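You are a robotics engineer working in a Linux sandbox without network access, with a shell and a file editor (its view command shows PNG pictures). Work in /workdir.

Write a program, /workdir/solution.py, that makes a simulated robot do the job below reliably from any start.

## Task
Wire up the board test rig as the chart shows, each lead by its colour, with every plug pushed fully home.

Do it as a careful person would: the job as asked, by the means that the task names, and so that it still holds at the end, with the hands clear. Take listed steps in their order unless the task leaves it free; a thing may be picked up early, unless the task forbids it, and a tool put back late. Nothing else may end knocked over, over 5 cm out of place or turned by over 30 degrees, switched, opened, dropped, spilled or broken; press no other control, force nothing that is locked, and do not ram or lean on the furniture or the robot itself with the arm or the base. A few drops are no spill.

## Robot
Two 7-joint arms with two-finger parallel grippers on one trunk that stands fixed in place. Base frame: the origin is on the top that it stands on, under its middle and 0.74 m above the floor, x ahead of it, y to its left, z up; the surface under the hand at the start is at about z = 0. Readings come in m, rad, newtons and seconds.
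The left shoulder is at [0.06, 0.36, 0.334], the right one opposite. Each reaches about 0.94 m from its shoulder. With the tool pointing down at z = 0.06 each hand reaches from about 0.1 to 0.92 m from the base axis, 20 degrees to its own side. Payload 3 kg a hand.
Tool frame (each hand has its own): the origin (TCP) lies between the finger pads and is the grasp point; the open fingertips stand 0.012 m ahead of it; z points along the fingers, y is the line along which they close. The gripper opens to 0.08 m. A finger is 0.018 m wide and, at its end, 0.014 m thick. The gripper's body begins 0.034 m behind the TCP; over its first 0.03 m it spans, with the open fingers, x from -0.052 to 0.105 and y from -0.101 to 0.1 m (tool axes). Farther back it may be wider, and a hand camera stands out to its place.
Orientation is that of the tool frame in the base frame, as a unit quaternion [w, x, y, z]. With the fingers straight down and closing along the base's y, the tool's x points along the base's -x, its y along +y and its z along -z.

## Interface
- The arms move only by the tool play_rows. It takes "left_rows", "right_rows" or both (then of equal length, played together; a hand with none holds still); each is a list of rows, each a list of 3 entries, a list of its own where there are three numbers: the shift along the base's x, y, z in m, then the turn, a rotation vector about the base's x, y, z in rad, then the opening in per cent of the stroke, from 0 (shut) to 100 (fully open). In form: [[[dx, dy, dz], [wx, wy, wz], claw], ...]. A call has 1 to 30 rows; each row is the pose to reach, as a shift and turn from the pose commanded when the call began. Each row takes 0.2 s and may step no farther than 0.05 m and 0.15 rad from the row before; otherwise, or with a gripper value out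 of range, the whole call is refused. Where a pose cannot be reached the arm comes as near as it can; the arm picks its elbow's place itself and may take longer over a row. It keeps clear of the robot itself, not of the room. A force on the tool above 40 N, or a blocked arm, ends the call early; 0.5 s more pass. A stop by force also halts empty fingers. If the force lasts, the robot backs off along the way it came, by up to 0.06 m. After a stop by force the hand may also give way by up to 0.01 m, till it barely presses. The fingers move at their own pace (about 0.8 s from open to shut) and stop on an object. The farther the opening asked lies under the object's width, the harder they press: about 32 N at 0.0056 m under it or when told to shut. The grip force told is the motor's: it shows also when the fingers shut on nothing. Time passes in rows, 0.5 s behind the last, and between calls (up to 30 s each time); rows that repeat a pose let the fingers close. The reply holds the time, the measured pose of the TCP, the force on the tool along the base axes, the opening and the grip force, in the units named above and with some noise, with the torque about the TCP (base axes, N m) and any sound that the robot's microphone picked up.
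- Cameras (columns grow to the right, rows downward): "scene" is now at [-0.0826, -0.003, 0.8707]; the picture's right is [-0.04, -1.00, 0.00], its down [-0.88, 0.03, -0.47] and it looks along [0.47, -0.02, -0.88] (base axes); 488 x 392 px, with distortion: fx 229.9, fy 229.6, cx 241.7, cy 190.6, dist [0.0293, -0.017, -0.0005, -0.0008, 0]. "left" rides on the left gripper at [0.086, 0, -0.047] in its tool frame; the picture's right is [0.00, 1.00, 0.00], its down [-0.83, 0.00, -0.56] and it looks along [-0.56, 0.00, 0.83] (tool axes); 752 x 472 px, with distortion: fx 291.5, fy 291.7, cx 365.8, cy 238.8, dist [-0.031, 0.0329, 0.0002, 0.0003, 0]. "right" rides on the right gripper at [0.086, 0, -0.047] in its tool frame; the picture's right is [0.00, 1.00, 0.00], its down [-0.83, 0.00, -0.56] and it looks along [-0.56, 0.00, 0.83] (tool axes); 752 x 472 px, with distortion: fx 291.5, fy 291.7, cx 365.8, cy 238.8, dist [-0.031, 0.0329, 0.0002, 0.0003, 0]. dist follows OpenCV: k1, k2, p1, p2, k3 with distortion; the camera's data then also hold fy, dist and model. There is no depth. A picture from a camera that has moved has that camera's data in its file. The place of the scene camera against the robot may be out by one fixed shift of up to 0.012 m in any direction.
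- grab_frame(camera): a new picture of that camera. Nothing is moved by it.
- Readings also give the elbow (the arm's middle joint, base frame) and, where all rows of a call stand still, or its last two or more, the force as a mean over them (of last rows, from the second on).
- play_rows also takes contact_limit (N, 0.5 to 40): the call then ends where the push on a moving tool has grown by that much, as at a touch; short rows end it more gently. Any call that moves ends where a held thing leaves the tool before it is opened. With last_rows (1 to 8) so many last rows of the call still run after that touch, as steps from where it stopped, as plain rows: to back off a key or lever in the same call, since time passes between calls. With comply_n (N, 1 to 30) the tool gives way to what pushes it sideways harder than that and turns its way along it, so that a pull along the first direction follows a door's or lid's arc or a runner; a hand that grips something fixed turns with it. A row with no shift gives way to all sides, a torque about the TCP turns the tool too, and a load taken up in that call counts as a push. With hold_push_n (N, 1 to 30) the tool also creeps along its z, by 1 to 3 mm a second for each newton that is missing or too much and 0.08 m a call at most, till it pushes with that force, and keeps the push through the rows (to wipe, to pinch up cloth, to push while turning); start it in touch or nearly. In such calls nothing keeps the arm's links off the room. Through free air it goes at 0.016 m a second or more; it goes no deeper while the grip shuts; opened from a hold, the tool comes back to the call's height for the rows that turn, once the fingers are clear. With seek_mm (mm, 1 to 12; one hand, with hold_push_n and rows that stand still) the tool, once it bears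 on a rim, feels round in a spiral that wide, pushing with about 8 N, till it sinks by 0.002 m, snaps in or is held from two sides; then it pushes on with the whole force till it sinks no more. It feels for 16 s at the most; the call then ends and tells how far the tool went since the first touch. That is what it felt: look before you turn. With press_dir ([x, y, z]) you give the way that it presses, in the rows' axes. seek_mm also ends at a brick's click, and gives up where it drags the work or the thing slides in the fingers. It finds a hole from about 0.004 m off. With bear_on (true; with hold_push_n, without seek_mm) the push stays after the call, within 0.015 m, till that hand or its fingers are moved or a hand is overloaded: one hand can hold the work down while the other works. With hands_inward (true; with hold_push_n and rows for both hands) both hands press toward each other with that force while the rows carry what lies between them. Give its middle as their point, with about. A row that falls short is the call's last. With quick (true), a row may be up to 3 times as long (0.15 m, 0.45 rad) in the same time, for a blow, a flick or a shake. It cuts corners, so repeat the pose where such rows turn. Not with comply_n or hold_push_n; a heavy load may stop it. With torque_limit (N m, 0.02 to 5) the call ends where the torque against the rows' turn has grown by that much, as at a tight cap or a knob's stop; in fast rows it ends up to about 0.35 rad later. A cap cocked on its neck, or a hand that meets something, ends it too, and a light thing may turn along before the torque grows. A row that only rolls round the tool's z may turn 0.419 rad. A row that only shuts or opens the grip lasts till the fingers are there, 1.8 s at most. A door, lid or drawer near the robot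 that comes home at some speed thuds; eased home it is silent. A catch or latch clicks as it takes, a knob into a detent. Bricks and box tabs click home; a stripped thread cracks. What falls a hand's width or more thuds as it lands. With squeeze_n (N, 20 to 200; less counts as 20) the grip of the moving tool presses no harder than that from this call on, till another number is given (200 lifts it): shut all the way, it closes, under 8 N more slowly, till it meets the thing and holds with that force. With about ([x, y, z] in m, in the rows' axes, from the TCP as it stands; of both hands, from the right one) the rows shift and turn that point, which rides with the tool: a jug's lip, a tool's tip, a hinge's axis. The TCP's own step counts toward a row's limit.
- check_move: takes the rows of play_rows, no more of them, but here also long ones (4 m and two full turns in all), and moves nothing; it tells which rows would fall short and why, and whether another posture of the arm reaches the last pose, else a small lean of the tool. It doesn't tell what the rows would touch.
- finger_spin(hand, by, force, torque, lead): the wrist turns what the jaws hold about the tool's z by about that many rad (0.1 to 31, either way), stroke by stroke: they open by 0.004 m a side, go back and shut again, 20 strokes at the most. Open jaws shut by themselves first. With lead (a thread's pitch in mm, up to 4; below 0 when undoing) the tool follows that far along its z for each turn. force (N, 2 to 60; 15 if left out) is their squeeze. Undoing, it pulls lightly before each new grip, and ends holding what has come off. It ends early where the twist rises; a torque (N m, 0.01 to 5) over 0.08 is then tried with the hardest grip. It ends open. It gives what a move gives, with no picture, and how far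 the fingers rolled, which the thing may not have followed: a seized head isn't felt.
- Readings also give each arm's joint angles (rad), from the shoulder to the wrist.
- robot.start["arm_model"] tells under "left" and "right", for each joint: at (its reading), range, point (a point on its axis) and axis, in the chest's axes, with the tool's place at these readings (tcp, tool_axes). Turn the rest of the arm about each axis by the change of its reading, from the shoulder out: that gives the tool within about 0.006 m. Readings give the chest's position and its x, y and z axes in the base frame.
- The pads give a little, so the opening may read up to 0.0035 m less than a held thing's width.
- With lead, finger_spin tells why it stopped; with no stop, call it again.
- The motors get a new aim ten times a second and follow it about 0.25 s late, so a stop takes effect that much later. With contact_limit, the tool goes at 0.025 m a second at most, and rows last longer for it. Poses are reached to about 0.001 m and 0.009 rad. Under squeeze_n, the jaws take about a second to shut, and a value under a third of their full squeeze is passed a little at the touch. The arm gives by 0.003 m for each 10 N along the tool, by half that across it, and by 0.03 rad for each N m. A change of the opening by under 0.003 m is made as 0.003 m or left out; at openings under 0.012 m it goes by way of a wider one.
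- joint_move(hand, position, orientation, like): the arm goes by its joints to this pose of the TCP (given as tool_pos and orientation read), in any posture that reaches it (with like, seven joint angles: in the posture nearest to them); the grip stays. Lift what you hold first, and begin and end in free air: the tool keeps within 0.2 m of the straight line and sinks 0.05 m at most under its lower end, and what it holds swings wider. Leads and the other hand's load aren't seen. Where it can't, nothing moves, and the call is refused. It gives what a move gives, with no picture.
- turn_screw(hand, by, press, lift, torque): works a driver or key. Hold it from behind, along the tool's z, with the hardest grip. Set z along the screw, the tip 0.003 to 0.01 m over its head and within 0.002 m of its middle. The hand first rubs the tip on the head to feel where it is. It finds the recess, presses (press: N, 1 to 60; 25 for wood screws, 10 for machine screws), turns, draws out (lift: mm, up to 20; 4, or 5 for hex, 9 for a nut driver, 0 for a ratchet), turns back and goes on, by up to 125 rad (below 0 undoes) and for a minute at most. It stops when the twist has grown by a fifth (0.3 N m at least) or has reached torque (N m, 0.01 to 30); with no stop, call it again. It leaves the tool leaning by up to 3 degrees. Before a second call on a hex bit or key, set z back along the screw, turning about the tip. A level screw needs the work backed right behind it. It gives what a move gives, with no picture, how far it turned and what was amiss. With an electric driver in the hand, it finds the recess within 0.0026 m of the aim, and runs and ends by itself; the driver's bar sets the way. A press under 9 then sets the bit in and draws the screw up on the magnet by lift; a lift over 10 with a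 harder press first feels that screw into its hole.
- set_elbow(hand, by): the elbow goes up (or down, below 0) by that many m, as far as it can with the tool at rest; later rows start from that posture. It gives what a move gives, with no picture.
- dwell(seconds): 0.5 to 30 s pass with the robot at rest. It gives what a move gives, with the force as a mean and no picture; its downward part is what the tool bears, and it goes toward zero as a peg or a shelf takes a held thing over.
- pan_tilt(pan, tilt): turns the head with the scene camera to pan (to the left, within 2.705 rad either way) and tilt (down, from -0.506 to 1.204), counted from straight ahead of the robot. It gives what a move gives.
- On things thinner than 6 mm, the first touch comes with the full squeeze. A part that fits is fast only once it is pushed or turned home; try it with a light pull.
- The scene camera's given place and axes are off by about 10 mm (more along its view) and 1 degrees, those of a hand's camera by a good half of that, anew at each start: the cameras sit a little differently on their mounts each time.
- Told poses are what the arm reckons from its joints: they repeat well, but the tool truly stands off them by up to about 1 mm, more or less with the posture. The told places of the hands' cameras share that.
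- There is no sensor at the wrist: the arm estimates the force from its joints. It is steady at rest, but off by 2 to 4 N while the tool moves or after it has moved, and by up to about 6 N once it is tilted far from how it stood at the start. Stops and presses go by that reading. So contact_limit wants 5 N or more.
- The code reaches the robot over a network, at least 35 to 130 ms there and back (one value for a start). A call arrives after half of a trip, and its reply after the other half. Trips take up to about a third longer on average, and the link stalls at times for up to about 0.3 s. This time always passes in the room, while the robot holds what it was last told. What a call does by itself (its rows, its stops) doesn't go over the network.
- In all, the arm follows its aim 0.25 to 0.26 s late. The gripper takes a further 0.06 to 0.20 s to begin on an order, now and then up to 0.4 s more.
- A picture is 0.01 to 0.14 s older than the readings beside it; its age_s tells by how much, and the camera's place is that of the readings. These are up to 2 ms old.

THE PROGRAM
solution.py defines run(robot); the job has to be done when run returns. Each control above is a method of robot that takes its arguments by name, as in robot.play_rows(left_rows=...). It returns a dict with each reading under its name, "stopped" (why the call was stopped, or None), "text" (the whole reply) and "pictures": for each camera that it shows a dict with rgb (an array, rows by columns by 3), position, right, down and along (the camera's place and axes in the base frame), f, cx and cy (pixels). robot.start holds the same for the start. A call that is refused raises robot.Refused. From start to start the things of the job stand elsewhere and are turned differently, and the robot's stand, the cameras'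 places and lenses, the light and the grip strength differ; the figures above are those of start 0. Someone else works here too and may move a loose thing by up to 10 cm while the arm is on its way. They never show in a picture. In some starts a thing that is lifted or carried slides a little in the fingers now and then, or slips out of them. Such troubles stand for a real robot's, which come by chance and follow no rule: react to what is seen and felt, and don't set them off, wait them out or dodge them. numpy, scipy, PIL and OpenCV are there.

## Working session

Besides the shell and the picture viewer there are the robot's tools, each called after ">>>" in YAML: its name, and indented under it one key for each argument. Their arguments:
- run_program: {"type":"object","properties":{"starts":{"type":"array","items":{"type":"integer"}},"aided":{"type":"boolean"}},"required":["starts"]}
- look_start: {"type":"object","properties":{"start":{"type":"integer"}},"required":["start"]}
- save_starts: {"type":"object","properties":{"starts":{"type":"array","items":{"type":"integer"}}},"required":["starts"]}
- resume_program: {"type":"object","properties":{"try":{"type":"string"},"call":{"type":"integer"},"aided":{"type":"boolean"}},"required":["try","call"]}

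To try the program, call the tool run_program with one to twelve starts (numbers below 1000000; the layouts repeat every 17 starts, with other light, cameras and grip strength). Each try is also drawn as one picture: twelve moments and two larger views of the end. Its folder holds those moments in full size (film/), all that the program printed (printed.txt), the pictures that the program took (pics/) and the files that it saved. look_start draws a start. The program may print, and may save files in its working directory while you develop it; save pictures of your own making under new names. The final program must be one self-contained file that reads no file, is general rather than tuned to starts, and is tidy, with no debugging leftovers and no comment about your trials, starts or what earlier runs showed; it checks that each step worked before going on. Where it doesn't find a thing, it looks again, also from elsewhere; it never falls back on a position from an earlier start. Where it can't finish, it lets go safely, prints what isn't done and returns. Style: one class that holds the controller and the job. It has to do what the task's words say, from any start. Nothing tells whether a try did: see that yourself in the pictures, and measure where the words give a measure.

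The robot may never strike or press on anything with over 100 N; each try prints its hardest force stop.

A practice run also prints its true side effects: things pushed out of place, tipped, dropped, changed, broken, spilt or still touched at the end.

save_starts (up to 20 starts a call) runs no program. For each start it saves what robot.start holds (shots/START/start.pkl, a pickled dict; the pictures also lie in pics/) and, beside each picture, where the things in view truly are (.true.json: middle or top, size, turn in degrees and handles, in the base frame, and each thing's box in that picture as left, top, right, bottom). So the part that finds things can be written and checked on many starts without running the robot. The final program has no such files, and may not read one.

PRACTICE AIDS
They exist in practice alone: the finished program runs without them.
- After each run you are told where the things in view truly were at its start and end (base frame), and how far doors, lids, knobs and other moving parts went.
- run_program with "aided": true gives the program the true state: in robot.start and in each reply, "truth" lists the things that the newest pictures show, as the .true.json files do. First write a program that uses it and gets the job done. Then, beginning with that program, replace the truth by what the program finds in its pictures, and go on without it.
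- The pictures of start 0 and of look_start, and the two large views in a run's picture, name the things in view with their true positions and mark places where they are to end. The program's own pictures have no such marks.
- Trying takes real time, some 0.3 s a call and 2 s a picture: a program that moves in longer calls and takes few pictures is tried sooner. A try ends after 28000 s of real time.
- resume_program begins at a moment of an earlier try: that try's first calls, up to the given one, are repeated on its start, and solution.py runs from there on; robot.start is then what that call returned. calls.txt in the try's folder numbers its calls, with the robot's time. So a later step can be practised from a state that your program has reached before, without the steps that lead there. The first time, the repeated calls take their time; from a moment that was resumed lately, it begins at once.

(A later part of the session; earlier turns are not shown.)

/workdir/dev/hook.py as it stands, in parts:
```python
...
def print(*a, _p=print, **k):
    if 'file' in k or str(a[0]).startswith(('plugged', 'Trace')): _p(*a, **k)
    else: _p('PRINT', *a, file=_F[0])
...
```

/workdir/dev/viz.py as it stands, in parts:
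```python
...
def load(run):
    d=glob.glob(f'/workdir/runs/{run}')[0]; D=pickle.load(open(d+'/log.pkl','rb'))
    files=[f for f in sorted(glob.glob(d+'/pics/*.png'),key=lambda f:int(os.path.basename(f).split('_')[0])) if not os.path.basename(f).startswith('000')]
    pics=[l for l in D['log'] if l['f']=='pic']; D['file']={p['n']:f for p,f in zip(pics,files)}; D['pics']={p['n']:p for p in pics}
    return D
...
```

View /tmp/m.png

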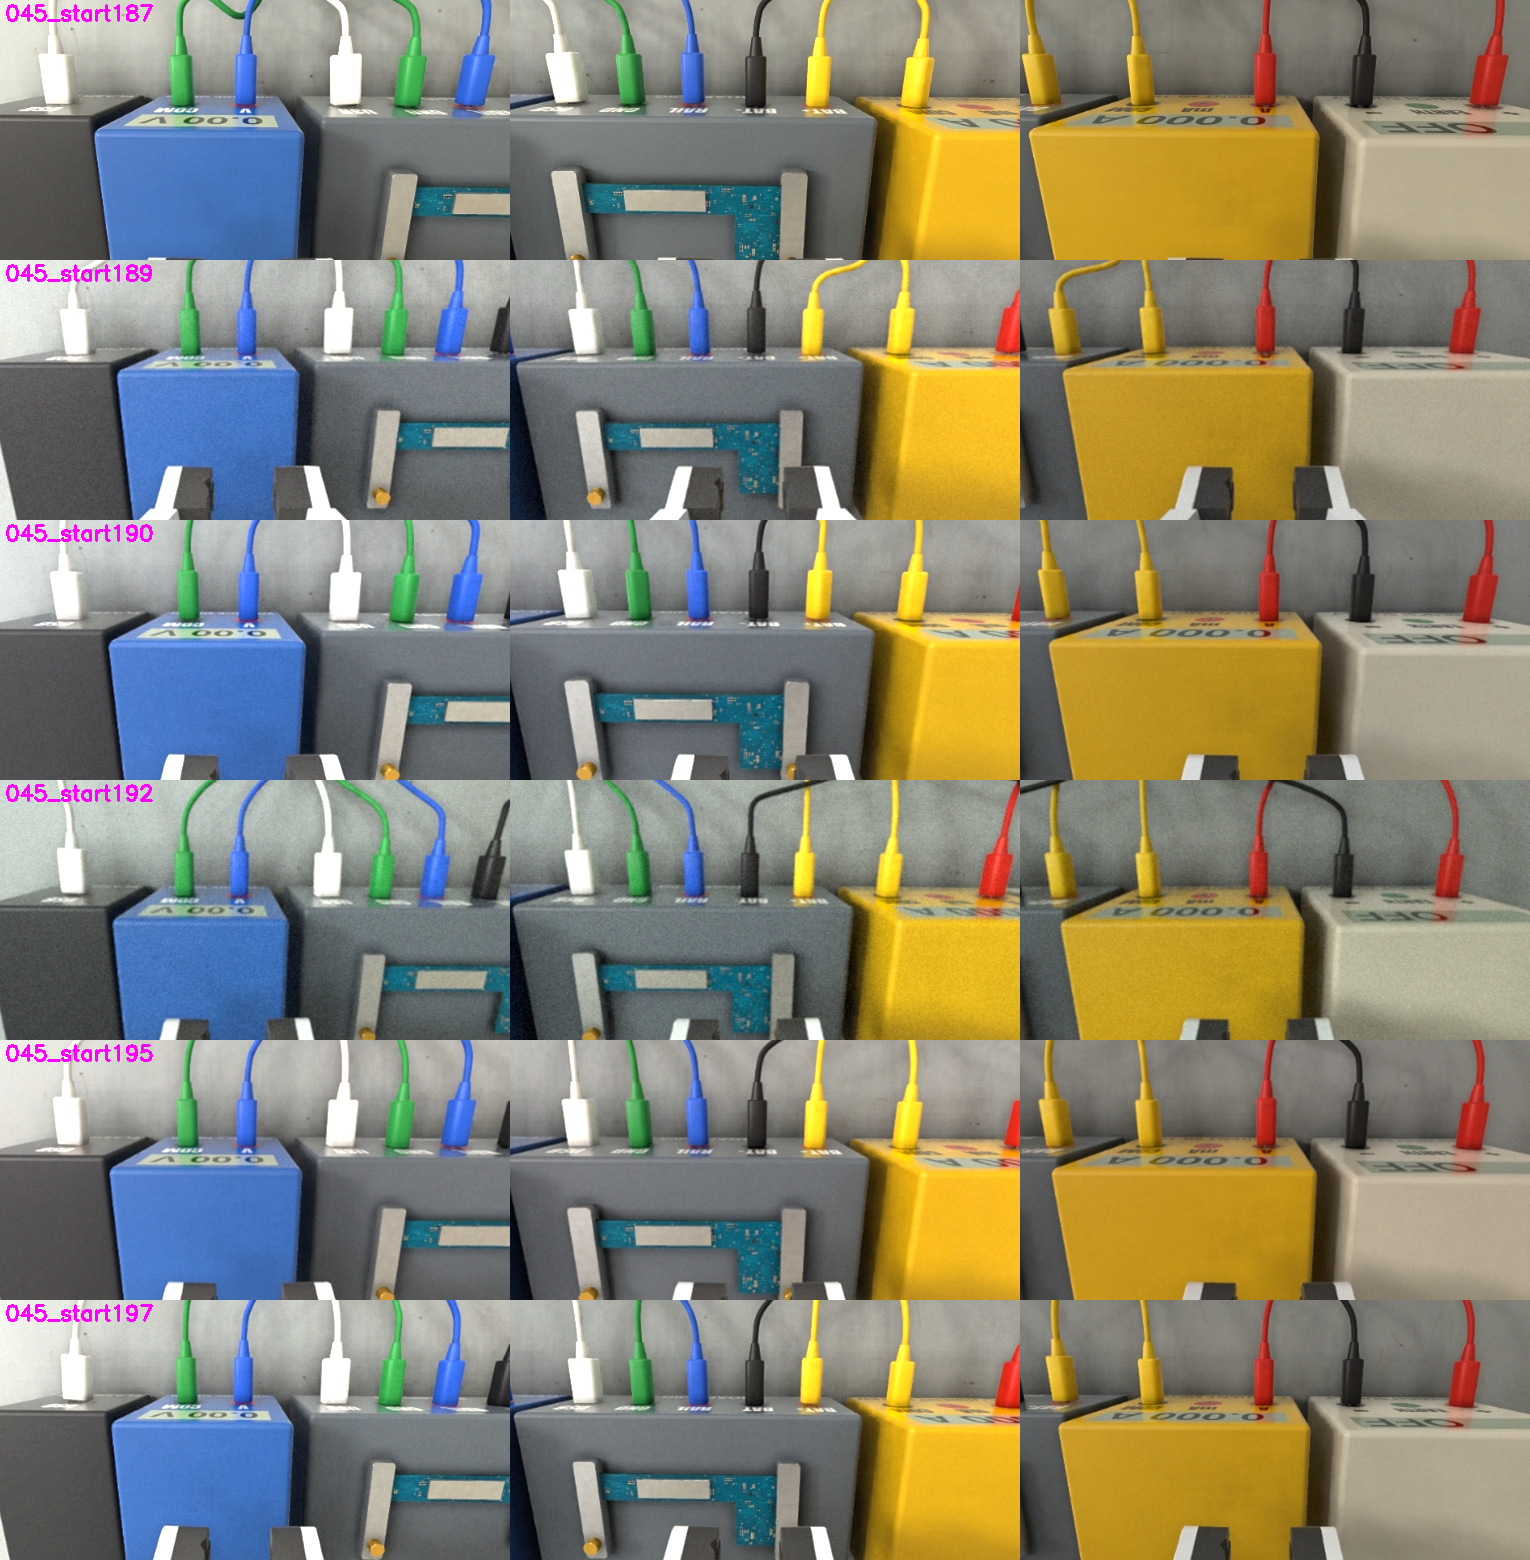

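```bash
cd /workdir && cat dev/endpics.py && python3 dev/endpics.py 045_start199 045_start200 045_start247 045_start227 045_start208 045_start201 && ls -la /tmp/m.png
```

```text
import sys,glob,json,cv2,numpy as np
rows=[]
for r in sys.argv[1:]:
    P=sorted(glob.glob(f'/workdir/runs/{r}/pics/*.png'),key=lambda p:int(p.split('/')[-1].split('_')[0]))
    P=[p for p in P if 'scene' not in p and 'mark' not in p][-14:]
    ys=[json.load(open(p[:-4]+'.json'))['position'][1] for p in P]
    o=np.argsort(ys); top=max(ys[-12:]); pick=[P[int(np.argmin([abs(y-t) for y in ys]))] for t in (top-0.46,top-0.30,top-0.12)]
    ims=[]
    for p in pick:
        im=cv2.imread(p)[110:370,120:630]; im=np.clip(im*(125/np.median(im)),0,255).astype(np.uint8); ims.append(im)
    row=np.hstack(ims); cv2.putText(row,r,(5,20),0,.7,(255,0,255),2); rows.append(row)
cv2.imwrite('/tmp/m.png',np.vstack(rows))
-rw-r--r-- 1 agent agent 3466236 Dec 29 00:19 /tmp/m.png
```

View /tmp/m.png

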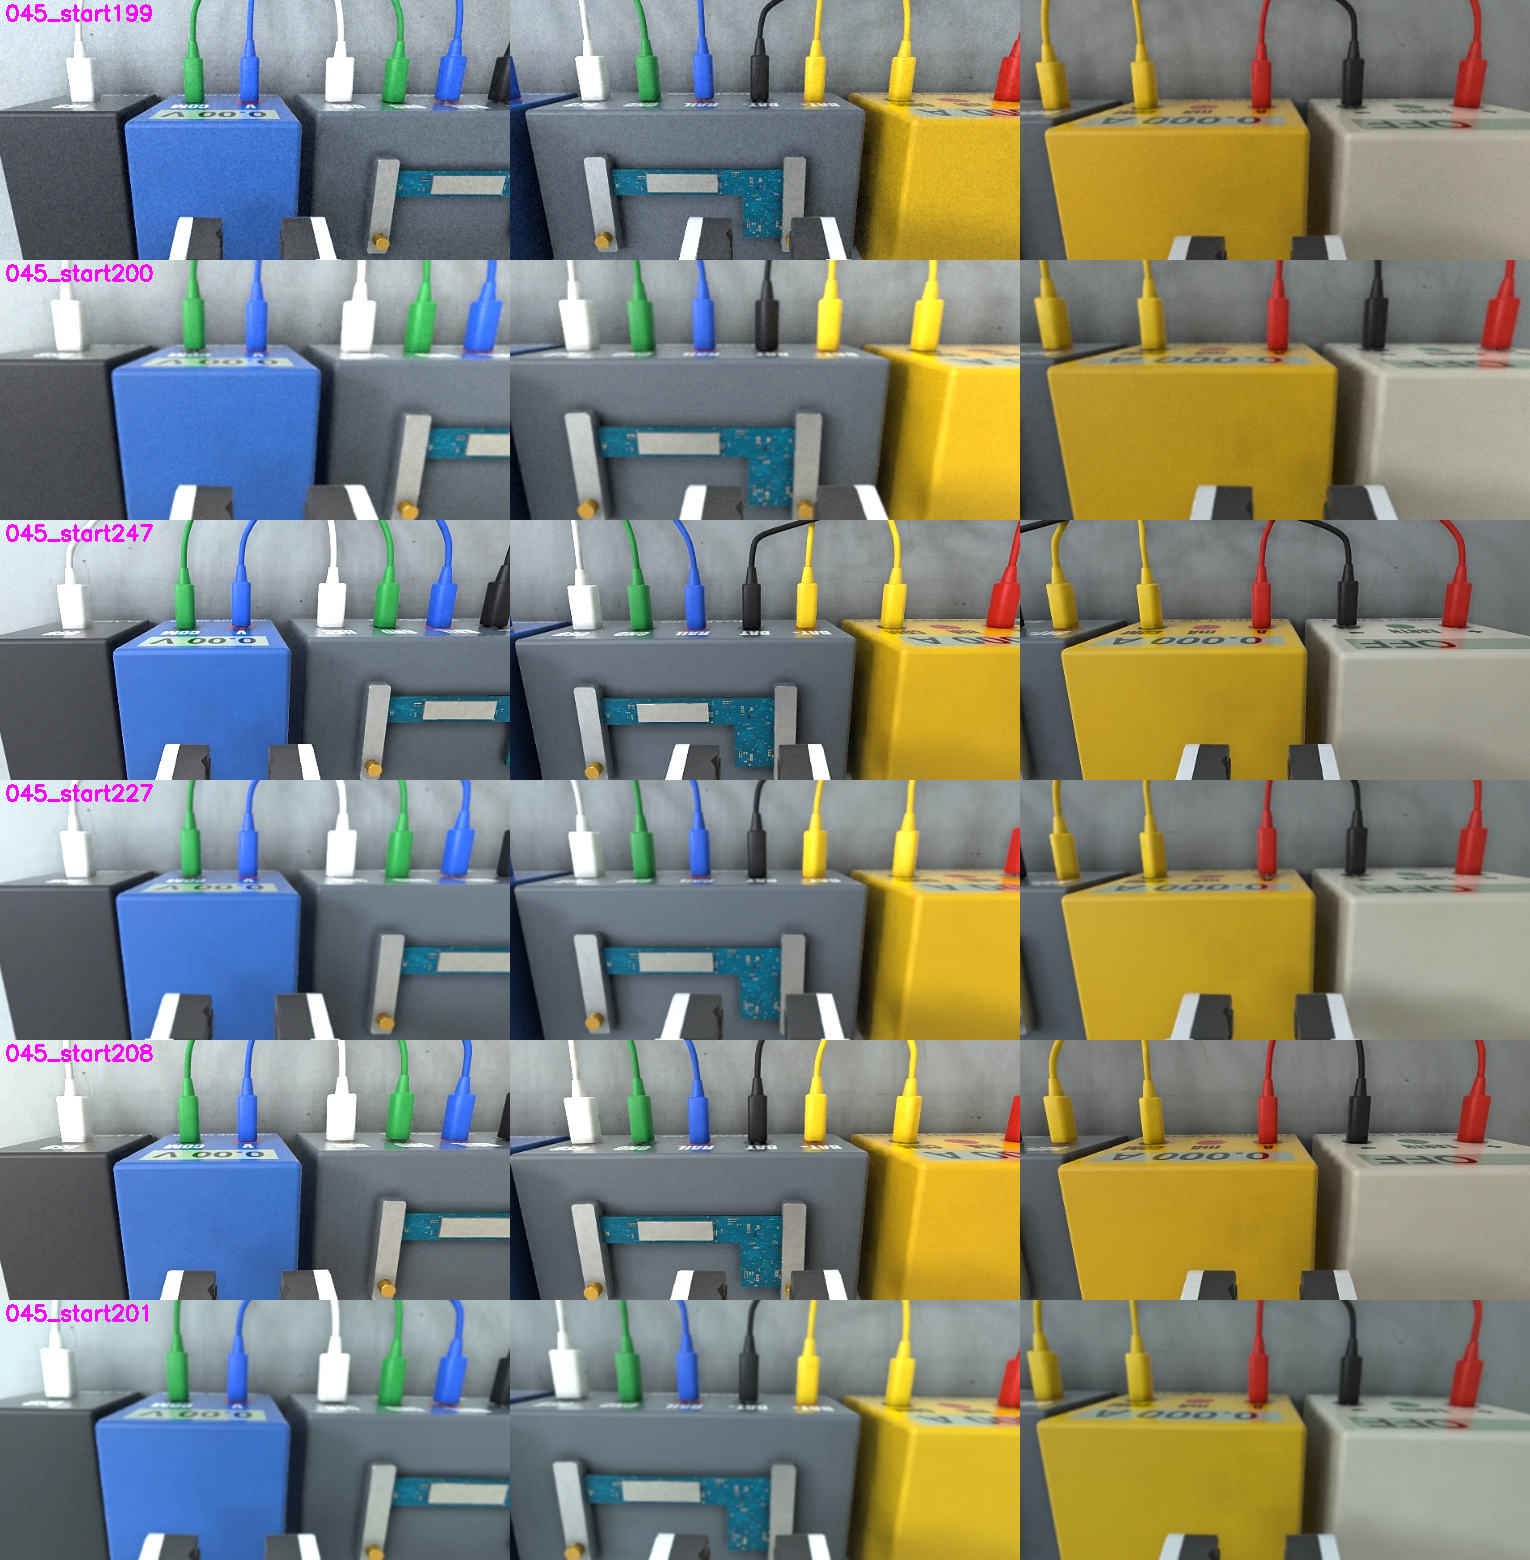

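```bash
cd /workdir && cat > /tmp/z.py <<'E'
import sys,glob,json,cv2,numpy as np
rows=[]
for r in ['045_start227','045_start208','045_start247']:
    P=sorted(glob.glob(f'/workdir/runs/{r}/pics/*.png'),key=lambda p:int(p.split('/')[-1].split('_')[0]))
    P=[p for p in P if 'scene' not in p and 'mark' not in p][-14:]
    ys=[json.load(open(p[:-4]+'.json'))['position'][1] for p in P]
    top=max(ys[-12:])
    ims=[]
    for t in (top-0.18,top-0.12,top-0.06):
        p=P[int(np.argmin([abs(y-t) for y in ys]))]
        print(r,p)
        im=cv2.imread(p)[150:250,230:510]; im=np.clip(im*(125/np.median(im)),0,255).astype(np.uint8)
        ims.append(cv2.resize(im,None,fx=2.4,fy=2.4,interpolation=cv2.INTER_CUBIC))
    row=np.hstack(ims); cv2.putText(row,r,(5,20),0,.7,(255,0,255),2); rows.append(row)
cv2.imwrite('/tmp/z.png',np.vstack(rows))
E
python3 /tmp/z.py; ls runs/045_start227 runs/045_start208; head -12 runs/045_start208/calls.txt | cut -c1-400; cat runs/045_start208/printed.txt | head -30; cat runs/045_start227/printed.txt | head
```

```text
045_start227 /workdir/runs/045_start227/pics/697_right.png
045_start227 /workdir/runs/045_start227/pics/699_right.png
045_start227 /workdir/runs/045_start227/pics/706_left.png
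045_start208 /workdir/runs/045_start208/pics/719_left.png
045_start208 /workdir/runs/045_start208/pics/717_left.png
045_start208 /workdir/runs/045_start208/pics/715_left.png
045_start247 /workdir/runs/045_start247/pics/684_left.png
045_start247 /workdir/runs/045_start247/pics/682_left.png
045_start247 /workdir/runs/045_start247/pics/680_left.png
runs/045_start208:
calls.txt
film
film.png
pics
printed.txt
solution.py

runs/045_start227:
calls.txt
film
film.png
pics
printed.txt
solution.py
1 3.6 s play_rows
2 5.2 s joint_move
3 8.2 s joint_move
4 10.2 s play_rows
5 12.9 s joint_move
6 14.8 s joint_move
7 18.0 s play_rows
8 19.9 s joint_move
9 23.7 s joint_move
10 26.0 s joint_move
11 26.1 s grab_frame
12 27.7 s joint_move
Trouble: stopped (left hand): the arm was blocked (hand on something outside); the commanded pose is now the measured one
```

View /tmp/z.png

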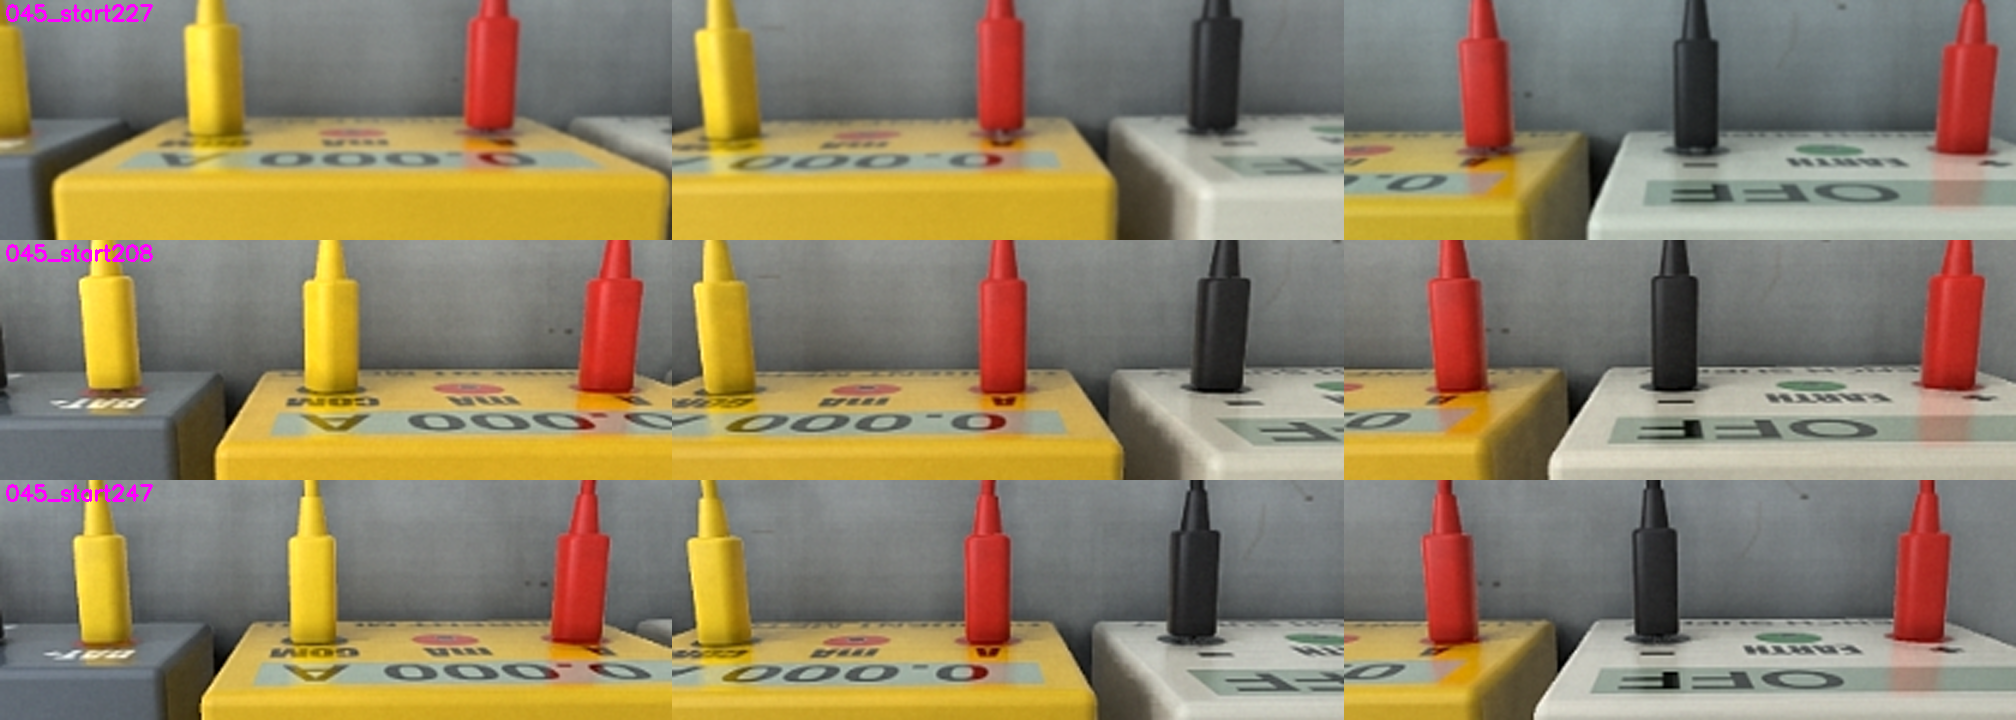

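```bash
cd /workdir && ls dev src && wc -l src/* && grep -n "def " src/g* src/h* | head -80
```

```text
dev:
base.py
cam.py
ed.py
endpics.py
ev.py
ex1.py
ex2.py
ex3.py
ex4.py
ex5.py
ex6.py
ex7.py
ex8.py
hook.py
keep_041.py
keep_sol.py
kin.py
mk.sh
mkset.py
mkset2.py
mont.py
mot.py
over.py
pics.py
res.py
res2.py
sc.py
show.sh
sock.py
sol.py
src_v1
src_v10
src_v11
src_v12
src_v13
src_v2
src_v3
src_v4
src_v5
src_v6
src_v7
src_v8
src_v9
stat.py
t100.py
t101.py
t102.py
t110.py
t111.py
t112.py
t113.py
t114.py
t115.py
t120.py
t121.py
t122.py
t123.py
t124.py
t125.py
t126.py
t130.py
t131.py
t132.py
t133.py
t134.py
t20.py
t21.py
t22.py
t23.py
t24.py
t30.py
t31.py
t32.py
t33.py
t40.py
t41.py
t42.py
t43.py
t44.py
t45.py
t50.py
t51.py
t52.py
t53.py
t54.py
t60.py
t61.py
t62.py
t63.py
t64.py
t65.py
t70.py
t71.py
t72.py
t73.py
t74.py
t75.py
t76.py
t77.py
t78.py
t80.py
t81.py
t82.py
t83.py
t84.py
t85.py
t90.py
t91.py
t92.py
tops.py
viz.py

src:
a_head.py
b_geom.py
c_kin.py
d_cam.py
e_sock.py
f_plug.py
g_plan.py
h_job.py
    74 src/a_head.py
    59 src/b_geom.py
   187 src/c_kin.py
    59 src/d_cam.py
   176 src/e_sock.py
   271 src/f_plug.py
   327 src/g_plan.py
   770 src/h_job.py
  1923 total
src/g_plan.py:13:def clearance(tool, opening, rig, plugged):
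src/g_plan.py:25:def grasp_pose(plug, grasp):
src/g_plan.py:32:def under_fingers(points, tool, opening, margin=0.0):
src/g_plan.py:38:def make_grasp(plug, point, yaw, behind, skew, tilt):
src/g_plan.py:58:def can_take(arm, rig, plugged, grasp):
src/g_plan.py:64:def misses_near(tool, missed):
src/g_plan.py:68:def creep(plug, grasp):
src/g_plan.py:73:def hold_on(tool, plug, grasp, forward=0.0):
src/g_plan.py:80:def plugging_grasp(arm, rig, plugged, missed, plug, name):
src/g_plan.py:99:def socket_grasp(rig, plug, socket):
src/g_plan.py:111:def fetching_grasp(arm, rig, plugged, missed, plug):
src/g_plan.py:137:def sweep_start(rig, plugged, plug, tool):
src/g_plan.py:151:def rig_y(rig, plug):
src/g_plan.py:155:def cramping(points):
src/g_plan.py:161:def clear_spots(rig, bench, colour, wanted, other_end, asides=(0.0,)):
src/g_plan.py:185:def laying_pose(arm, spots, grasp):
src/g_plan.py:194:def lifting_path(arm, bend, grasp):
src/g_plan.py:208:def landing_path(arm, rig, spots, grasp):
src/g_plan.py:222:def pair_up(rig, plugs, names):
src/g_plan.py:239:def lead_places(rig, plugs):
src/g_plan.py:247:def covering(ends, places):
src/g_plan.py:256:def overlap(first, second):
src/g_plan.py:263:def next_action(rig, wiring, loose, linked, movable):
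src/g_plan.py:278:    def hindered(top, lead, at):
src/g_plan.py:282:    def partners(lead, at):
src/g_plan.py:285:    def dragging(lead, others, at):
src/g_plan.py:290:    def picking(lead, others, at):
src/g_plan.py:294:    def moving(lead, others, at):
src/g_plan.py:306:    def outcome(order):
src/h_job.py:7:    def __init__(self, robot):
src/h_job.py:31:    def arm(self):
src/h_job.py:35:    def rig(self):
src/h_job.py:39:    def gap(self):
src/h_job.py:43:    def force(self):
src/h_job.py:47:    def angles(self):
src/h_job.py:50:    def pose(self, hand=None):
src/h_job.py:55:    def call(self, control, **arguments):
src/h_job.py:62:    def picture(self, camera):
src/h_job.py:65:    def look(self):
src/h_job.py:68:    def play(self, shift=(0, 0, 0), swing=(0, 0, 0), step=0.02, hold=0, **limits):
src/h_job.py:79:    def move(self, goal, **options):
src/h_job.py:87:    def set_fingers(self, opening, squeeze=FULL_GRIP):
src/h_job.py:91:    def travel(self, *goals, tolerance=0.015, onward=()):
src/h_job.py:101:    def drive(self, control, **arguments):
src/h_job.py:106:    def joint_move(self, goal, like):
src/h_job.py:114:    def carry(self, goal, like):
src/h_job.py:130:    def ease(self):
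src/h_job.py:135:    def rise(self, height=CLEAR_HEIGHT):
src/h_job.py:145:    def withdraw(self):
src/h_job.py:155:    def shed_cable(self, opening, reach):
src/h_job.py:167:    def park(self):
src/h_job.py:171:    def use(self, hand):
src/h_job.py:179:    def find_rig(self):
src/h_job.py:203:    def measure_rig(self, guess):
src/h_job.py:225:    def free_sockets(self, colour):
src/h_job.py:228:    def middle(self, colour):
src/h_job.py:232:    def note_links(self):
src/h_job.py:236:    def look_down(self, point, height=0.15, nearest=-0.09):
src/h_job.py:256:    def survey(self):
src/h_job.py:261:    def locate(self, colour, rank=lambda plug: 0):
src/h_job.py:285:    def check_hold(self, shape):
src/h_job.py:289:    def take(self, step):
src/h_job.py:308:    def approach(self, plug, grasp, bench):
src/h_job.py:335:    def flatten(self, press):
src/h_job.py:342:    def draw_back(self, grasp):
src/h_job.py:350:    def lift(self, plug, grasp):
src/h_job.py:363:    def lay_out(self, step):
src/h_job.py:371:    def lay_down(self, step):
src/h_job.py:382:    def other_plugs(self, plug):
src/h_job.py:385:    def release(self):
src/h_job.py:401:    def let_go(self):
src/h_job.py:418:    def carry_out(self, step):
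src/h_job.py:436:    def leave_socket(self, plug, name):
src/h_job.py:444:    def aim(self, plug, name, hold):
src/h_job.py:449:        def tool_at(back, aside, up):
src/h_job.py:462:    def tip(self, shape, socket, hold):
src/h_job.py:466:    def enter(self, shape, socket, hold):
src/h_job.py:489:    def level(self, shape, socket, hold, rest):
src/h_job.py:503:    def push_home(self, shape, socket, hold, rest):
src/h_job.py:526:    def spots(self, plug, bench, wanted):
```

```bash
cd /workdir && cat src/a_head*; cat dev/mk.sh; cat dev/show.sh
```

```text
"""Wires up the board test rig: each lead goes, by its colour, to the sockets that the chart shows.

Poses are (position, rotation matrix) pairs in the base frame. The rig's frame has its origin on
the bench under the RAIL socket, x into the instruments and y to the left. A plug's frame has its
origin where the pin leaves the body, and x along the pin.
"""
import contextlib
import functools
import itertools
from types import SimpleNamespace

import cv2
import numpy as np
from scipy.optimize import least_squares, linear_sum_assignment
from scipy.spatial import cKDTree
from scipy.spatial.transform import Rotation

# The rig: the sockets' places along its front, and each instrument's span and height.
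SOCKETS = {
    "supply +": 0.329, "supply EARTH": 0.293, "supply -": 0.257,
    "current meter A": 0.201, "current meter mA": 0.165, "current meter COM": 0.129,
    "jig BAT+": 0.072, "jig BAT-": 0.036, "jig RAIL": 0.0, "jig GND": -0.036, "jig USB": -0.072,
    "voltage meter V": -0.131, "voltage meter COM": -0.167, "flash unit USB": -0.239,
}
SOCKET_HEIGHT = 0.040
INSTRUMENTS = [(0.234, 0.348, 0.110), (0.105, 0.219, 0.100), (-0.094, 0.093, 0.075),
               (-0.190, -0.110, 0.100), (-0.272, -0.205, 0.075)]

# The chart behind the rig: about where its drawing of the instruments is, and how far it leans back.
CHART_MIDDLE, CHART_LEAN = np.array([0.195, 0.0, 0.35]), 0.26

# The plugs by the colour of the lead: their sizes, the widest gap of fingers that hold one fit for use,
# and the depth at which its pin has surely entered a socket.
BODY_LENGTH, BOOT_LENGTH, EDGE_RADIUS = 0.028, 0.010, 0.0025
BANANA = SimpleNamespace(half_width=0.006, half_height=0.006, pin=0.014, widest=0.0139, entered=0.005)
USB = SimpleNamespace(half_width=0.008, half_height=0.005, pin=0.009, widest=0.0163, entered=0.0025)
PLUGS = {"black": BANANA, "red": BANANA, "green": BANANA, "yellow": BANANA, "white": USB, "blue": BANANA}

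# The colour scores at which a pixel begins to have a lead's colour, and has it wholly.
COLOUR_SCALES = {"black": (0.4, 0.8), "red": (0.3, 0.9), "green": (0.12, 0.42), "yellow": (0.35, 0.95),
                 "white": (0.05, 0.35), "blue": (0.18, 0.56)}
SHADE_SCALES = {"black": (0.2, 1.2), "white": (-0.3, 0.4)}

# The robot: the mast of the head, the left hand's waiting place, a hand's corners, where the arms stand,
# and the point between the pads that a hand's camera faces (tool frame).
MAST = np.zeros(3), np.array([-0.2, 0.0, 0.62])
PARK = np.array([0.60, 0.33, 0.78])
HAND_CORNERS = np.array([[0.1, 0.0, -0.06], [0.0, 0.1, -0.06], [0.0, -0.1, -0.06]])
BASES = np.array([[0.06, 0.36], [0.06, -0.36]])
PAD_FRONT = np.array([0.009, 0.0, 0.001])
HANDS = ("left", "right")
STROKE = 0.08
FINGER_THICKNESS = 0.014
EMPTY_GAP, THICKEST_CABLE = 0.0005, 0.008
GIVE = 0.0003  # how far an arm yields to a force, in m for each N
LIGHT_GRIP, FULL_GRIP = 20, 200

# The job: how far behind its front a plug is held, and the fingers' heights over the bench when
# they carry a plug, pass over the rig, are clear of all leads, draw a plugged lead taut and have a
# whole lead hanging from them.
GRIP_BACK = 0.021
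CARRY_HEIGHT = 0.095
CLEAR_HEIGHT = 0.135
FREE_HEIGHT = 0.25
TAUT_HEIGHT = 0.42
HANG_HEIGHT = 0.505
OUT_LIMIT = 0.0035  # a plug that seems to stand farther out of its socket is not home

# Loose leads: the places along the rig where one may be laid, the distance between its plugs there, and
# the hand's way to land it (back from and aside of the far plug's spot, down, turned and leaning).
SLOTS = np.arange(-0.36, 0.431, 0.01)
LEAD_WIDTH = 0.05
LANDING = ((0.02, 0.02, 0.0, 2.7, 0.1), (0.02, 0.02, 0.06, 2.7, 0.2), (0.07, 0.025, 0.15, 2.7, 0.35),
           (0.11, 0.035, 0.25, 2.5, 0.4), (0.09, 0.07, 0.32, 1.3, 0.35))
cd /workdir; cat src/[a-h]_*.py > dev/sol.py
if [ "$1" = final ]; then cp dev/sol.py solution.py; else cat dev/sol.py dev/hook.py $1 > solution.py; fi
python3 -c "import solution" && python3 -m pyflakes dev/sol.py 2>/dev/null; rm -rf __pycache__
show () 
{ 
    awk -v lo=$2 -v hi=$3 '{ if (match($0,/^   #[0-9]+/)) n=substr($0,5,RLENGTH-4)+0; if (n>=lo && n<=hi) print }' runs/$1/notes.txt | sed 's/  */ /g' | cut -c1-${4:-230}
}
```

```bash
cd /workdir && sed -n 1,225p src/h_job.py
```

```text
# ---------------------------------------------------------------- the controller and the job

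class RigWirer:
    """One hand works at a time while the other waits aside. A step that fails raises RuntimeError."""

    def __init__(self, robot):
        self.robot = robot
        self.state = robot.start
        self.hand = None
        self.arms, self.nominal, self.opening, self.mount_error, self.rigs = {}, {}, {}, {}, {}
        for hand in HANDS:
            self.arms[hand] = arm_model(robot.start["arm_model"][hand], np.array(robot.start["chest position"]))
            self.nominal[hand] = compose(invert(self.pose(hand)), told_pose(robot.start["pictures"][hand]))
            self.opening[hand] = robot.start[hand + "_finger_gap"]
            self.mount_error[hand] = np.zeros(6)
        self.wiring = {}
        self.plugged = {}
        self.doubtful = set()
        self.loose = {colour: [] for colour in PLUGS}
        self.linked = set()
        self.moves = dict.fromkeys(PLUGS, 0)
        self.missed = []
        self.held = None
        self.squeeze = FULL_GRIP
        self.heard = {"snap": 0, "pop": 0}

    # ------------------------------------------------------------ readings and motion

    @property
    def arm(self):
        return self.arms[self.hand]

    @property
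    def rig(self):
        return self.rigs[self.hand]

    @property
    def gap(self):
        return self.state[self.hand + "_finger_gap"]

    @property
    def force(self):
        return np.array(self.state.get(self.hand + "_mean force", self.state[self.hand + "_force"]))

    @property
    def angles(self):
        return np.array(self.state[self.hand + "_joint angles"])

    def pose(self, hand=None):
        hand = hand or self.hand
        rotation = Rotation.from_quat(np.roll(self.state[hand + "_orientation"], -1))
        return np.array(self.state[hand + "_tool_pos"]), rotation.as_matrix()

    def call(self, control, **arguments):
        """Calls one of the robot's controls, and listens for plugs that snap in or pop out."""
        reply = control(**arguments)
        for sound in self.heard:
            self.heard[sound] += str(reply.get("heard")).count(sound)
        return reply

    def picture(self, camera):
        return self.call(self.robot.grab_frame, camera=camera)["pictures"][camera]

    def look(self):
        return make_view(self.picture(self.hand), self.nominal[self.hand], self.mount_error[self.hand])

    def play(self, shift=(0, 0, 0), swing=(0, 0, 0), step=0.02, hold=0, **limits):
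        """Shifts and turns the tool evenly. With limits, tells whether one of them stopped the motion."""
        count = int(np.clip(np.ceil(max(np.linalg.norm(shift) / step, np.linalg.norm(swing) / 0.1)), 1, 30 - hold))
        claw = float(np.clip(100 * self.opening[self.hand] / STROKE, 0, 100))
        rows = [[[float(v) * k / count for v in shift], [float(v) * k / count for v in swing], claw]
                for k in [*range(1, count + 1), *[count] * hold]]
        self.state = self.call(self.robot.play_rows, **{self.hand + "_rows": rows}, squeeze_n=self.squeeze, **limits)
        if self.state["stopped"] and not limits:
            raise RuntimeError(self.state["stopped"])
        return bool(self.state["stopped"])

    def move(self, goal, **options):
        """A short straight move. With limits, tells whether one of them stopped it."""
        position, rotation = self.pose()
        stopped = self.play(goal[0] - position, turn_between(rotation, goal[1]), **options)
        if not stopped and np.linalg.norm(self.pose()[0] - goal[0]) > 0.008:
            raise RuntimeError("the arm fell short of its goal")
        return stopped

    def set_fingers(self, opening, squeeze=FULL_GRIP):
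        self.opening[self.hand], self.squeeze = opening, squeeze
        self.play(hold=2)

    def travel(self, *goals, tolerance=0.015, onward=()):
        """A long move near the straight lines through some poses, in postures that keep the elbow in and up."""
        for cramped in [False] if self.held else [abs(self.angles[4]) > 2.7, True]:
            if cramped:
                any(self.joint_move(*way) for way in ways_out(self.arm, self.angles, self.pose()[0])[:30:5])
            path = plan_path(self.arm, self.angles, [self.pose(), *goals], onward, tolerance, bool(self.held))
            if path and all((self.carry if self.held else self.joint_move)(*stop) for stop in path):
                return
        raise RuntimeError("the way is out of the arm's reach")

    def drive(self, control, **arguments):
        self.state = self.call(control, hand=self.hand, **arguments)
        if self.state["stopped"]:
            raise RuntimeError(self.state["stopped"])

    def joint_move(self, goal, like):
        """Takes the arm to a pose in a given posture, and tells whether the robot found a way."""
        with contextlib.suppress(self.robot.Refused):
            self.drive(self.robot.joint_move, position=goal[0].tolist(), like=like.tolist(),
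                       orientation=np.roll(Rotation.from_matrix(goal[1]).as_quat(), 1).tolist())
            return True
        return False

    def carry(self, goal, like):
        """A slow move that ends as soon as the held lead pulls. An arm that strays from its posture is set right."""
        position, rotation = self.pose()
        if self.play(goal[0] - position, turn_between(rotation, goal[1]), step=0.01, contact_limit=10):
            raise RuntimeError("the lead is caught or has left the fingers")
        if self.gap < EMPTY_GAP:
            raise RuntimeError("the lead has left the fingers")
        arrived = np.linalg.norm(self.pose()[0] - goal[0]) < 0.008
        extra = strain(self.arm, self.angles[None])[0] - strain(self.arm, like[None])[0]
        delicate = goal[0][2] > 0.15 or max(like[4], self.angles[4]) > 1.5
        if not arrived or extra > 6 or delicate and np.abs(self.angles - like).max() > 0.3:
            if self.joint_move(goal, like):
                return True
            self.ease()
        return arrived

    def ease(self):
        """Brings a strained arm into an easier posture, above all to keep its elbow off the wall."""
        if strain(self.arm, self.angles[None])[0] > 8:
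            self.joint_move(self.pose(), easier_posture(self.arm, self.pose(), self.angles))

    def rise(self, height=CLEAR_HEIGHT):
        """Takes the hand straight up, and frees the open fingers of a cable that holds them back."""
        for opening, reach, limit in ((0.07, 1, 10), (0.006, 1, 10), (0.07, 1, 10), (0.07, 2, 10), (0.006, 2, 10),
                                      (0.07, 2, 22), (0.006, 1, 22)):
            up = height - self.pose()[0][2]
            if up < 0.01 or not self.play([0, 0, up], step=0.006, contact_limit=limit) or self.held:
                return
            self.shed_cable(opening, reach)
        raise RuntimeError("a cable holds the hand back")

    def withdraw(self):
        """Takes the hand up clear of all leads, and forward to the rig's front if the arm has much more room there."""
        (x, y, z), rotation = self.pose()
        front = min((rig[0][0] for rig in self.rigs.values()), default=x)
        above, ahead = (least_strain(self.arm, (np.array([at, y, FREE_HEIGHT]), rotation)) for at in (x, front))
        if z < CLEAR_HEIGHT and above > ahead + 6:
            self.rise()
            self.play([front - x, 0, 0.035], step=0.006, contact_limit=10)
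        self.rise(FREE_HEIGHT)

    def shed_cable(self, opening, reach):
        """A cable sticks to a finger or hangs round both: they open wide and give way to its pull, or they shut."""
        position, rotation = self.pose()
        side = rotation[:, 1] * np.sign(self.force @ rotation[:, 1])
        self.play([0, 0, np.clip(0.075 - position[2], -0.02 * reach, 0)])
        if opening > 0.01:
            self.opening[self.hand] = opening
            self.play(0.04 * reach * side * [1, 1, 0], step=0.008, hold=3, contact_limit=10)
        else:
            self.set_fingers(0.0, LIGHT_GRIP)
            self.set_fingers(self.gap + opening)

    def park(self):
        self.rise()
        self.travel((PARK * [1, -inward(self.arm), 1], fingers_down(0, 0.7)), tolerance=0.05)

    def use(self, hand):
        if hand != self.hand:
            self.park()
            self.hand = hand
            self.travel((np.array([0.42, -0.2 * inward(self.arms[hand]), 0.35]), fingers_down()), tolerance=0.05)

    # ------------------------------------------------------------ finding the rig

    def find_rig(self):
        """Parks the hands, spots the rig and reads its chart with the head, and measures it with each hand."""
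        for self.hand in HANDS:
            self.opening[self.hand], (x, _, z) = 0.0, self.pose()[0]
            self.play([min(0.46 - x, 0), 0, max(0.52 - z, 0)], hold=2)
            self.park()
        pan, tilt = self.state["head pan, tilt"]
        for turn_by, lift_by in ((0, 0), (0, 0.15), (0.3, 0.1), (-0.3, 0.1)):
            if turn_by or lift_by:
                self.state = self.call(self.robot.pan_tilt, pan=pan + turn_by, tilt=tilt - lift_by)
            view = make_view(self.picture("scene"))
            guess = spot_rig(view)
            self.wiring = guess and read_chart(view, guess) or self.wiring
            if guess and self.wiring:
                break
        else:
            raise RuntimeError("the rig and its chart were not found")
        for hand in HANDS:
            self.use(hand)
            guess = self.measure_rig(guess)
            for aside in (0.0, -0.2 * inward(self.arms[hand])):
                self.look_down(place(guess, [-0.19, aside, 0]), 0.24)
                self.note_links()

    def measure_rig(self, guess):
        """Pictures of the sockets from several sides give the rig's pose and how the camera sits."""
        side = 1 if self.hand == "left" else -1
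        for extra in (0.0, 0.03, -0.03):
            pictures, rig = [], None
            for back, aside, height, yaw, tilt in ((0.10, 0.10, 0.15, 0.0, 0.5), (0.09, 0.02, 0.10, 0.3, 0.4),
                                                   (0.09, 0.14, 0.10, -0.3, 0.4), (0.07, 0.06, 0.07, 0.0, 0.2)):
                self.travel((place(rig or guess, [-back, side * aside + extra, height]),
                             fingers_down(side * yaw, tilt)), tolerance=0.025)
                pictures.append(self.picture(self.hand))
                rig = rig or match_sockets(make_view(pictures[-1]), guess)
                if rig is None:
                    break
            self.rise()
            result = rig and adjust(pictures, self.nominal[self.hand], rig)
            if result:
                self.rigs[self.hand], self.mount_error[self.hand] = result
                return self.rig
        raise RuntimeError("the sockets were not found")

    # ------------------------------------------------------------ finding the plugs

    def free_sockets(self, colour):
```

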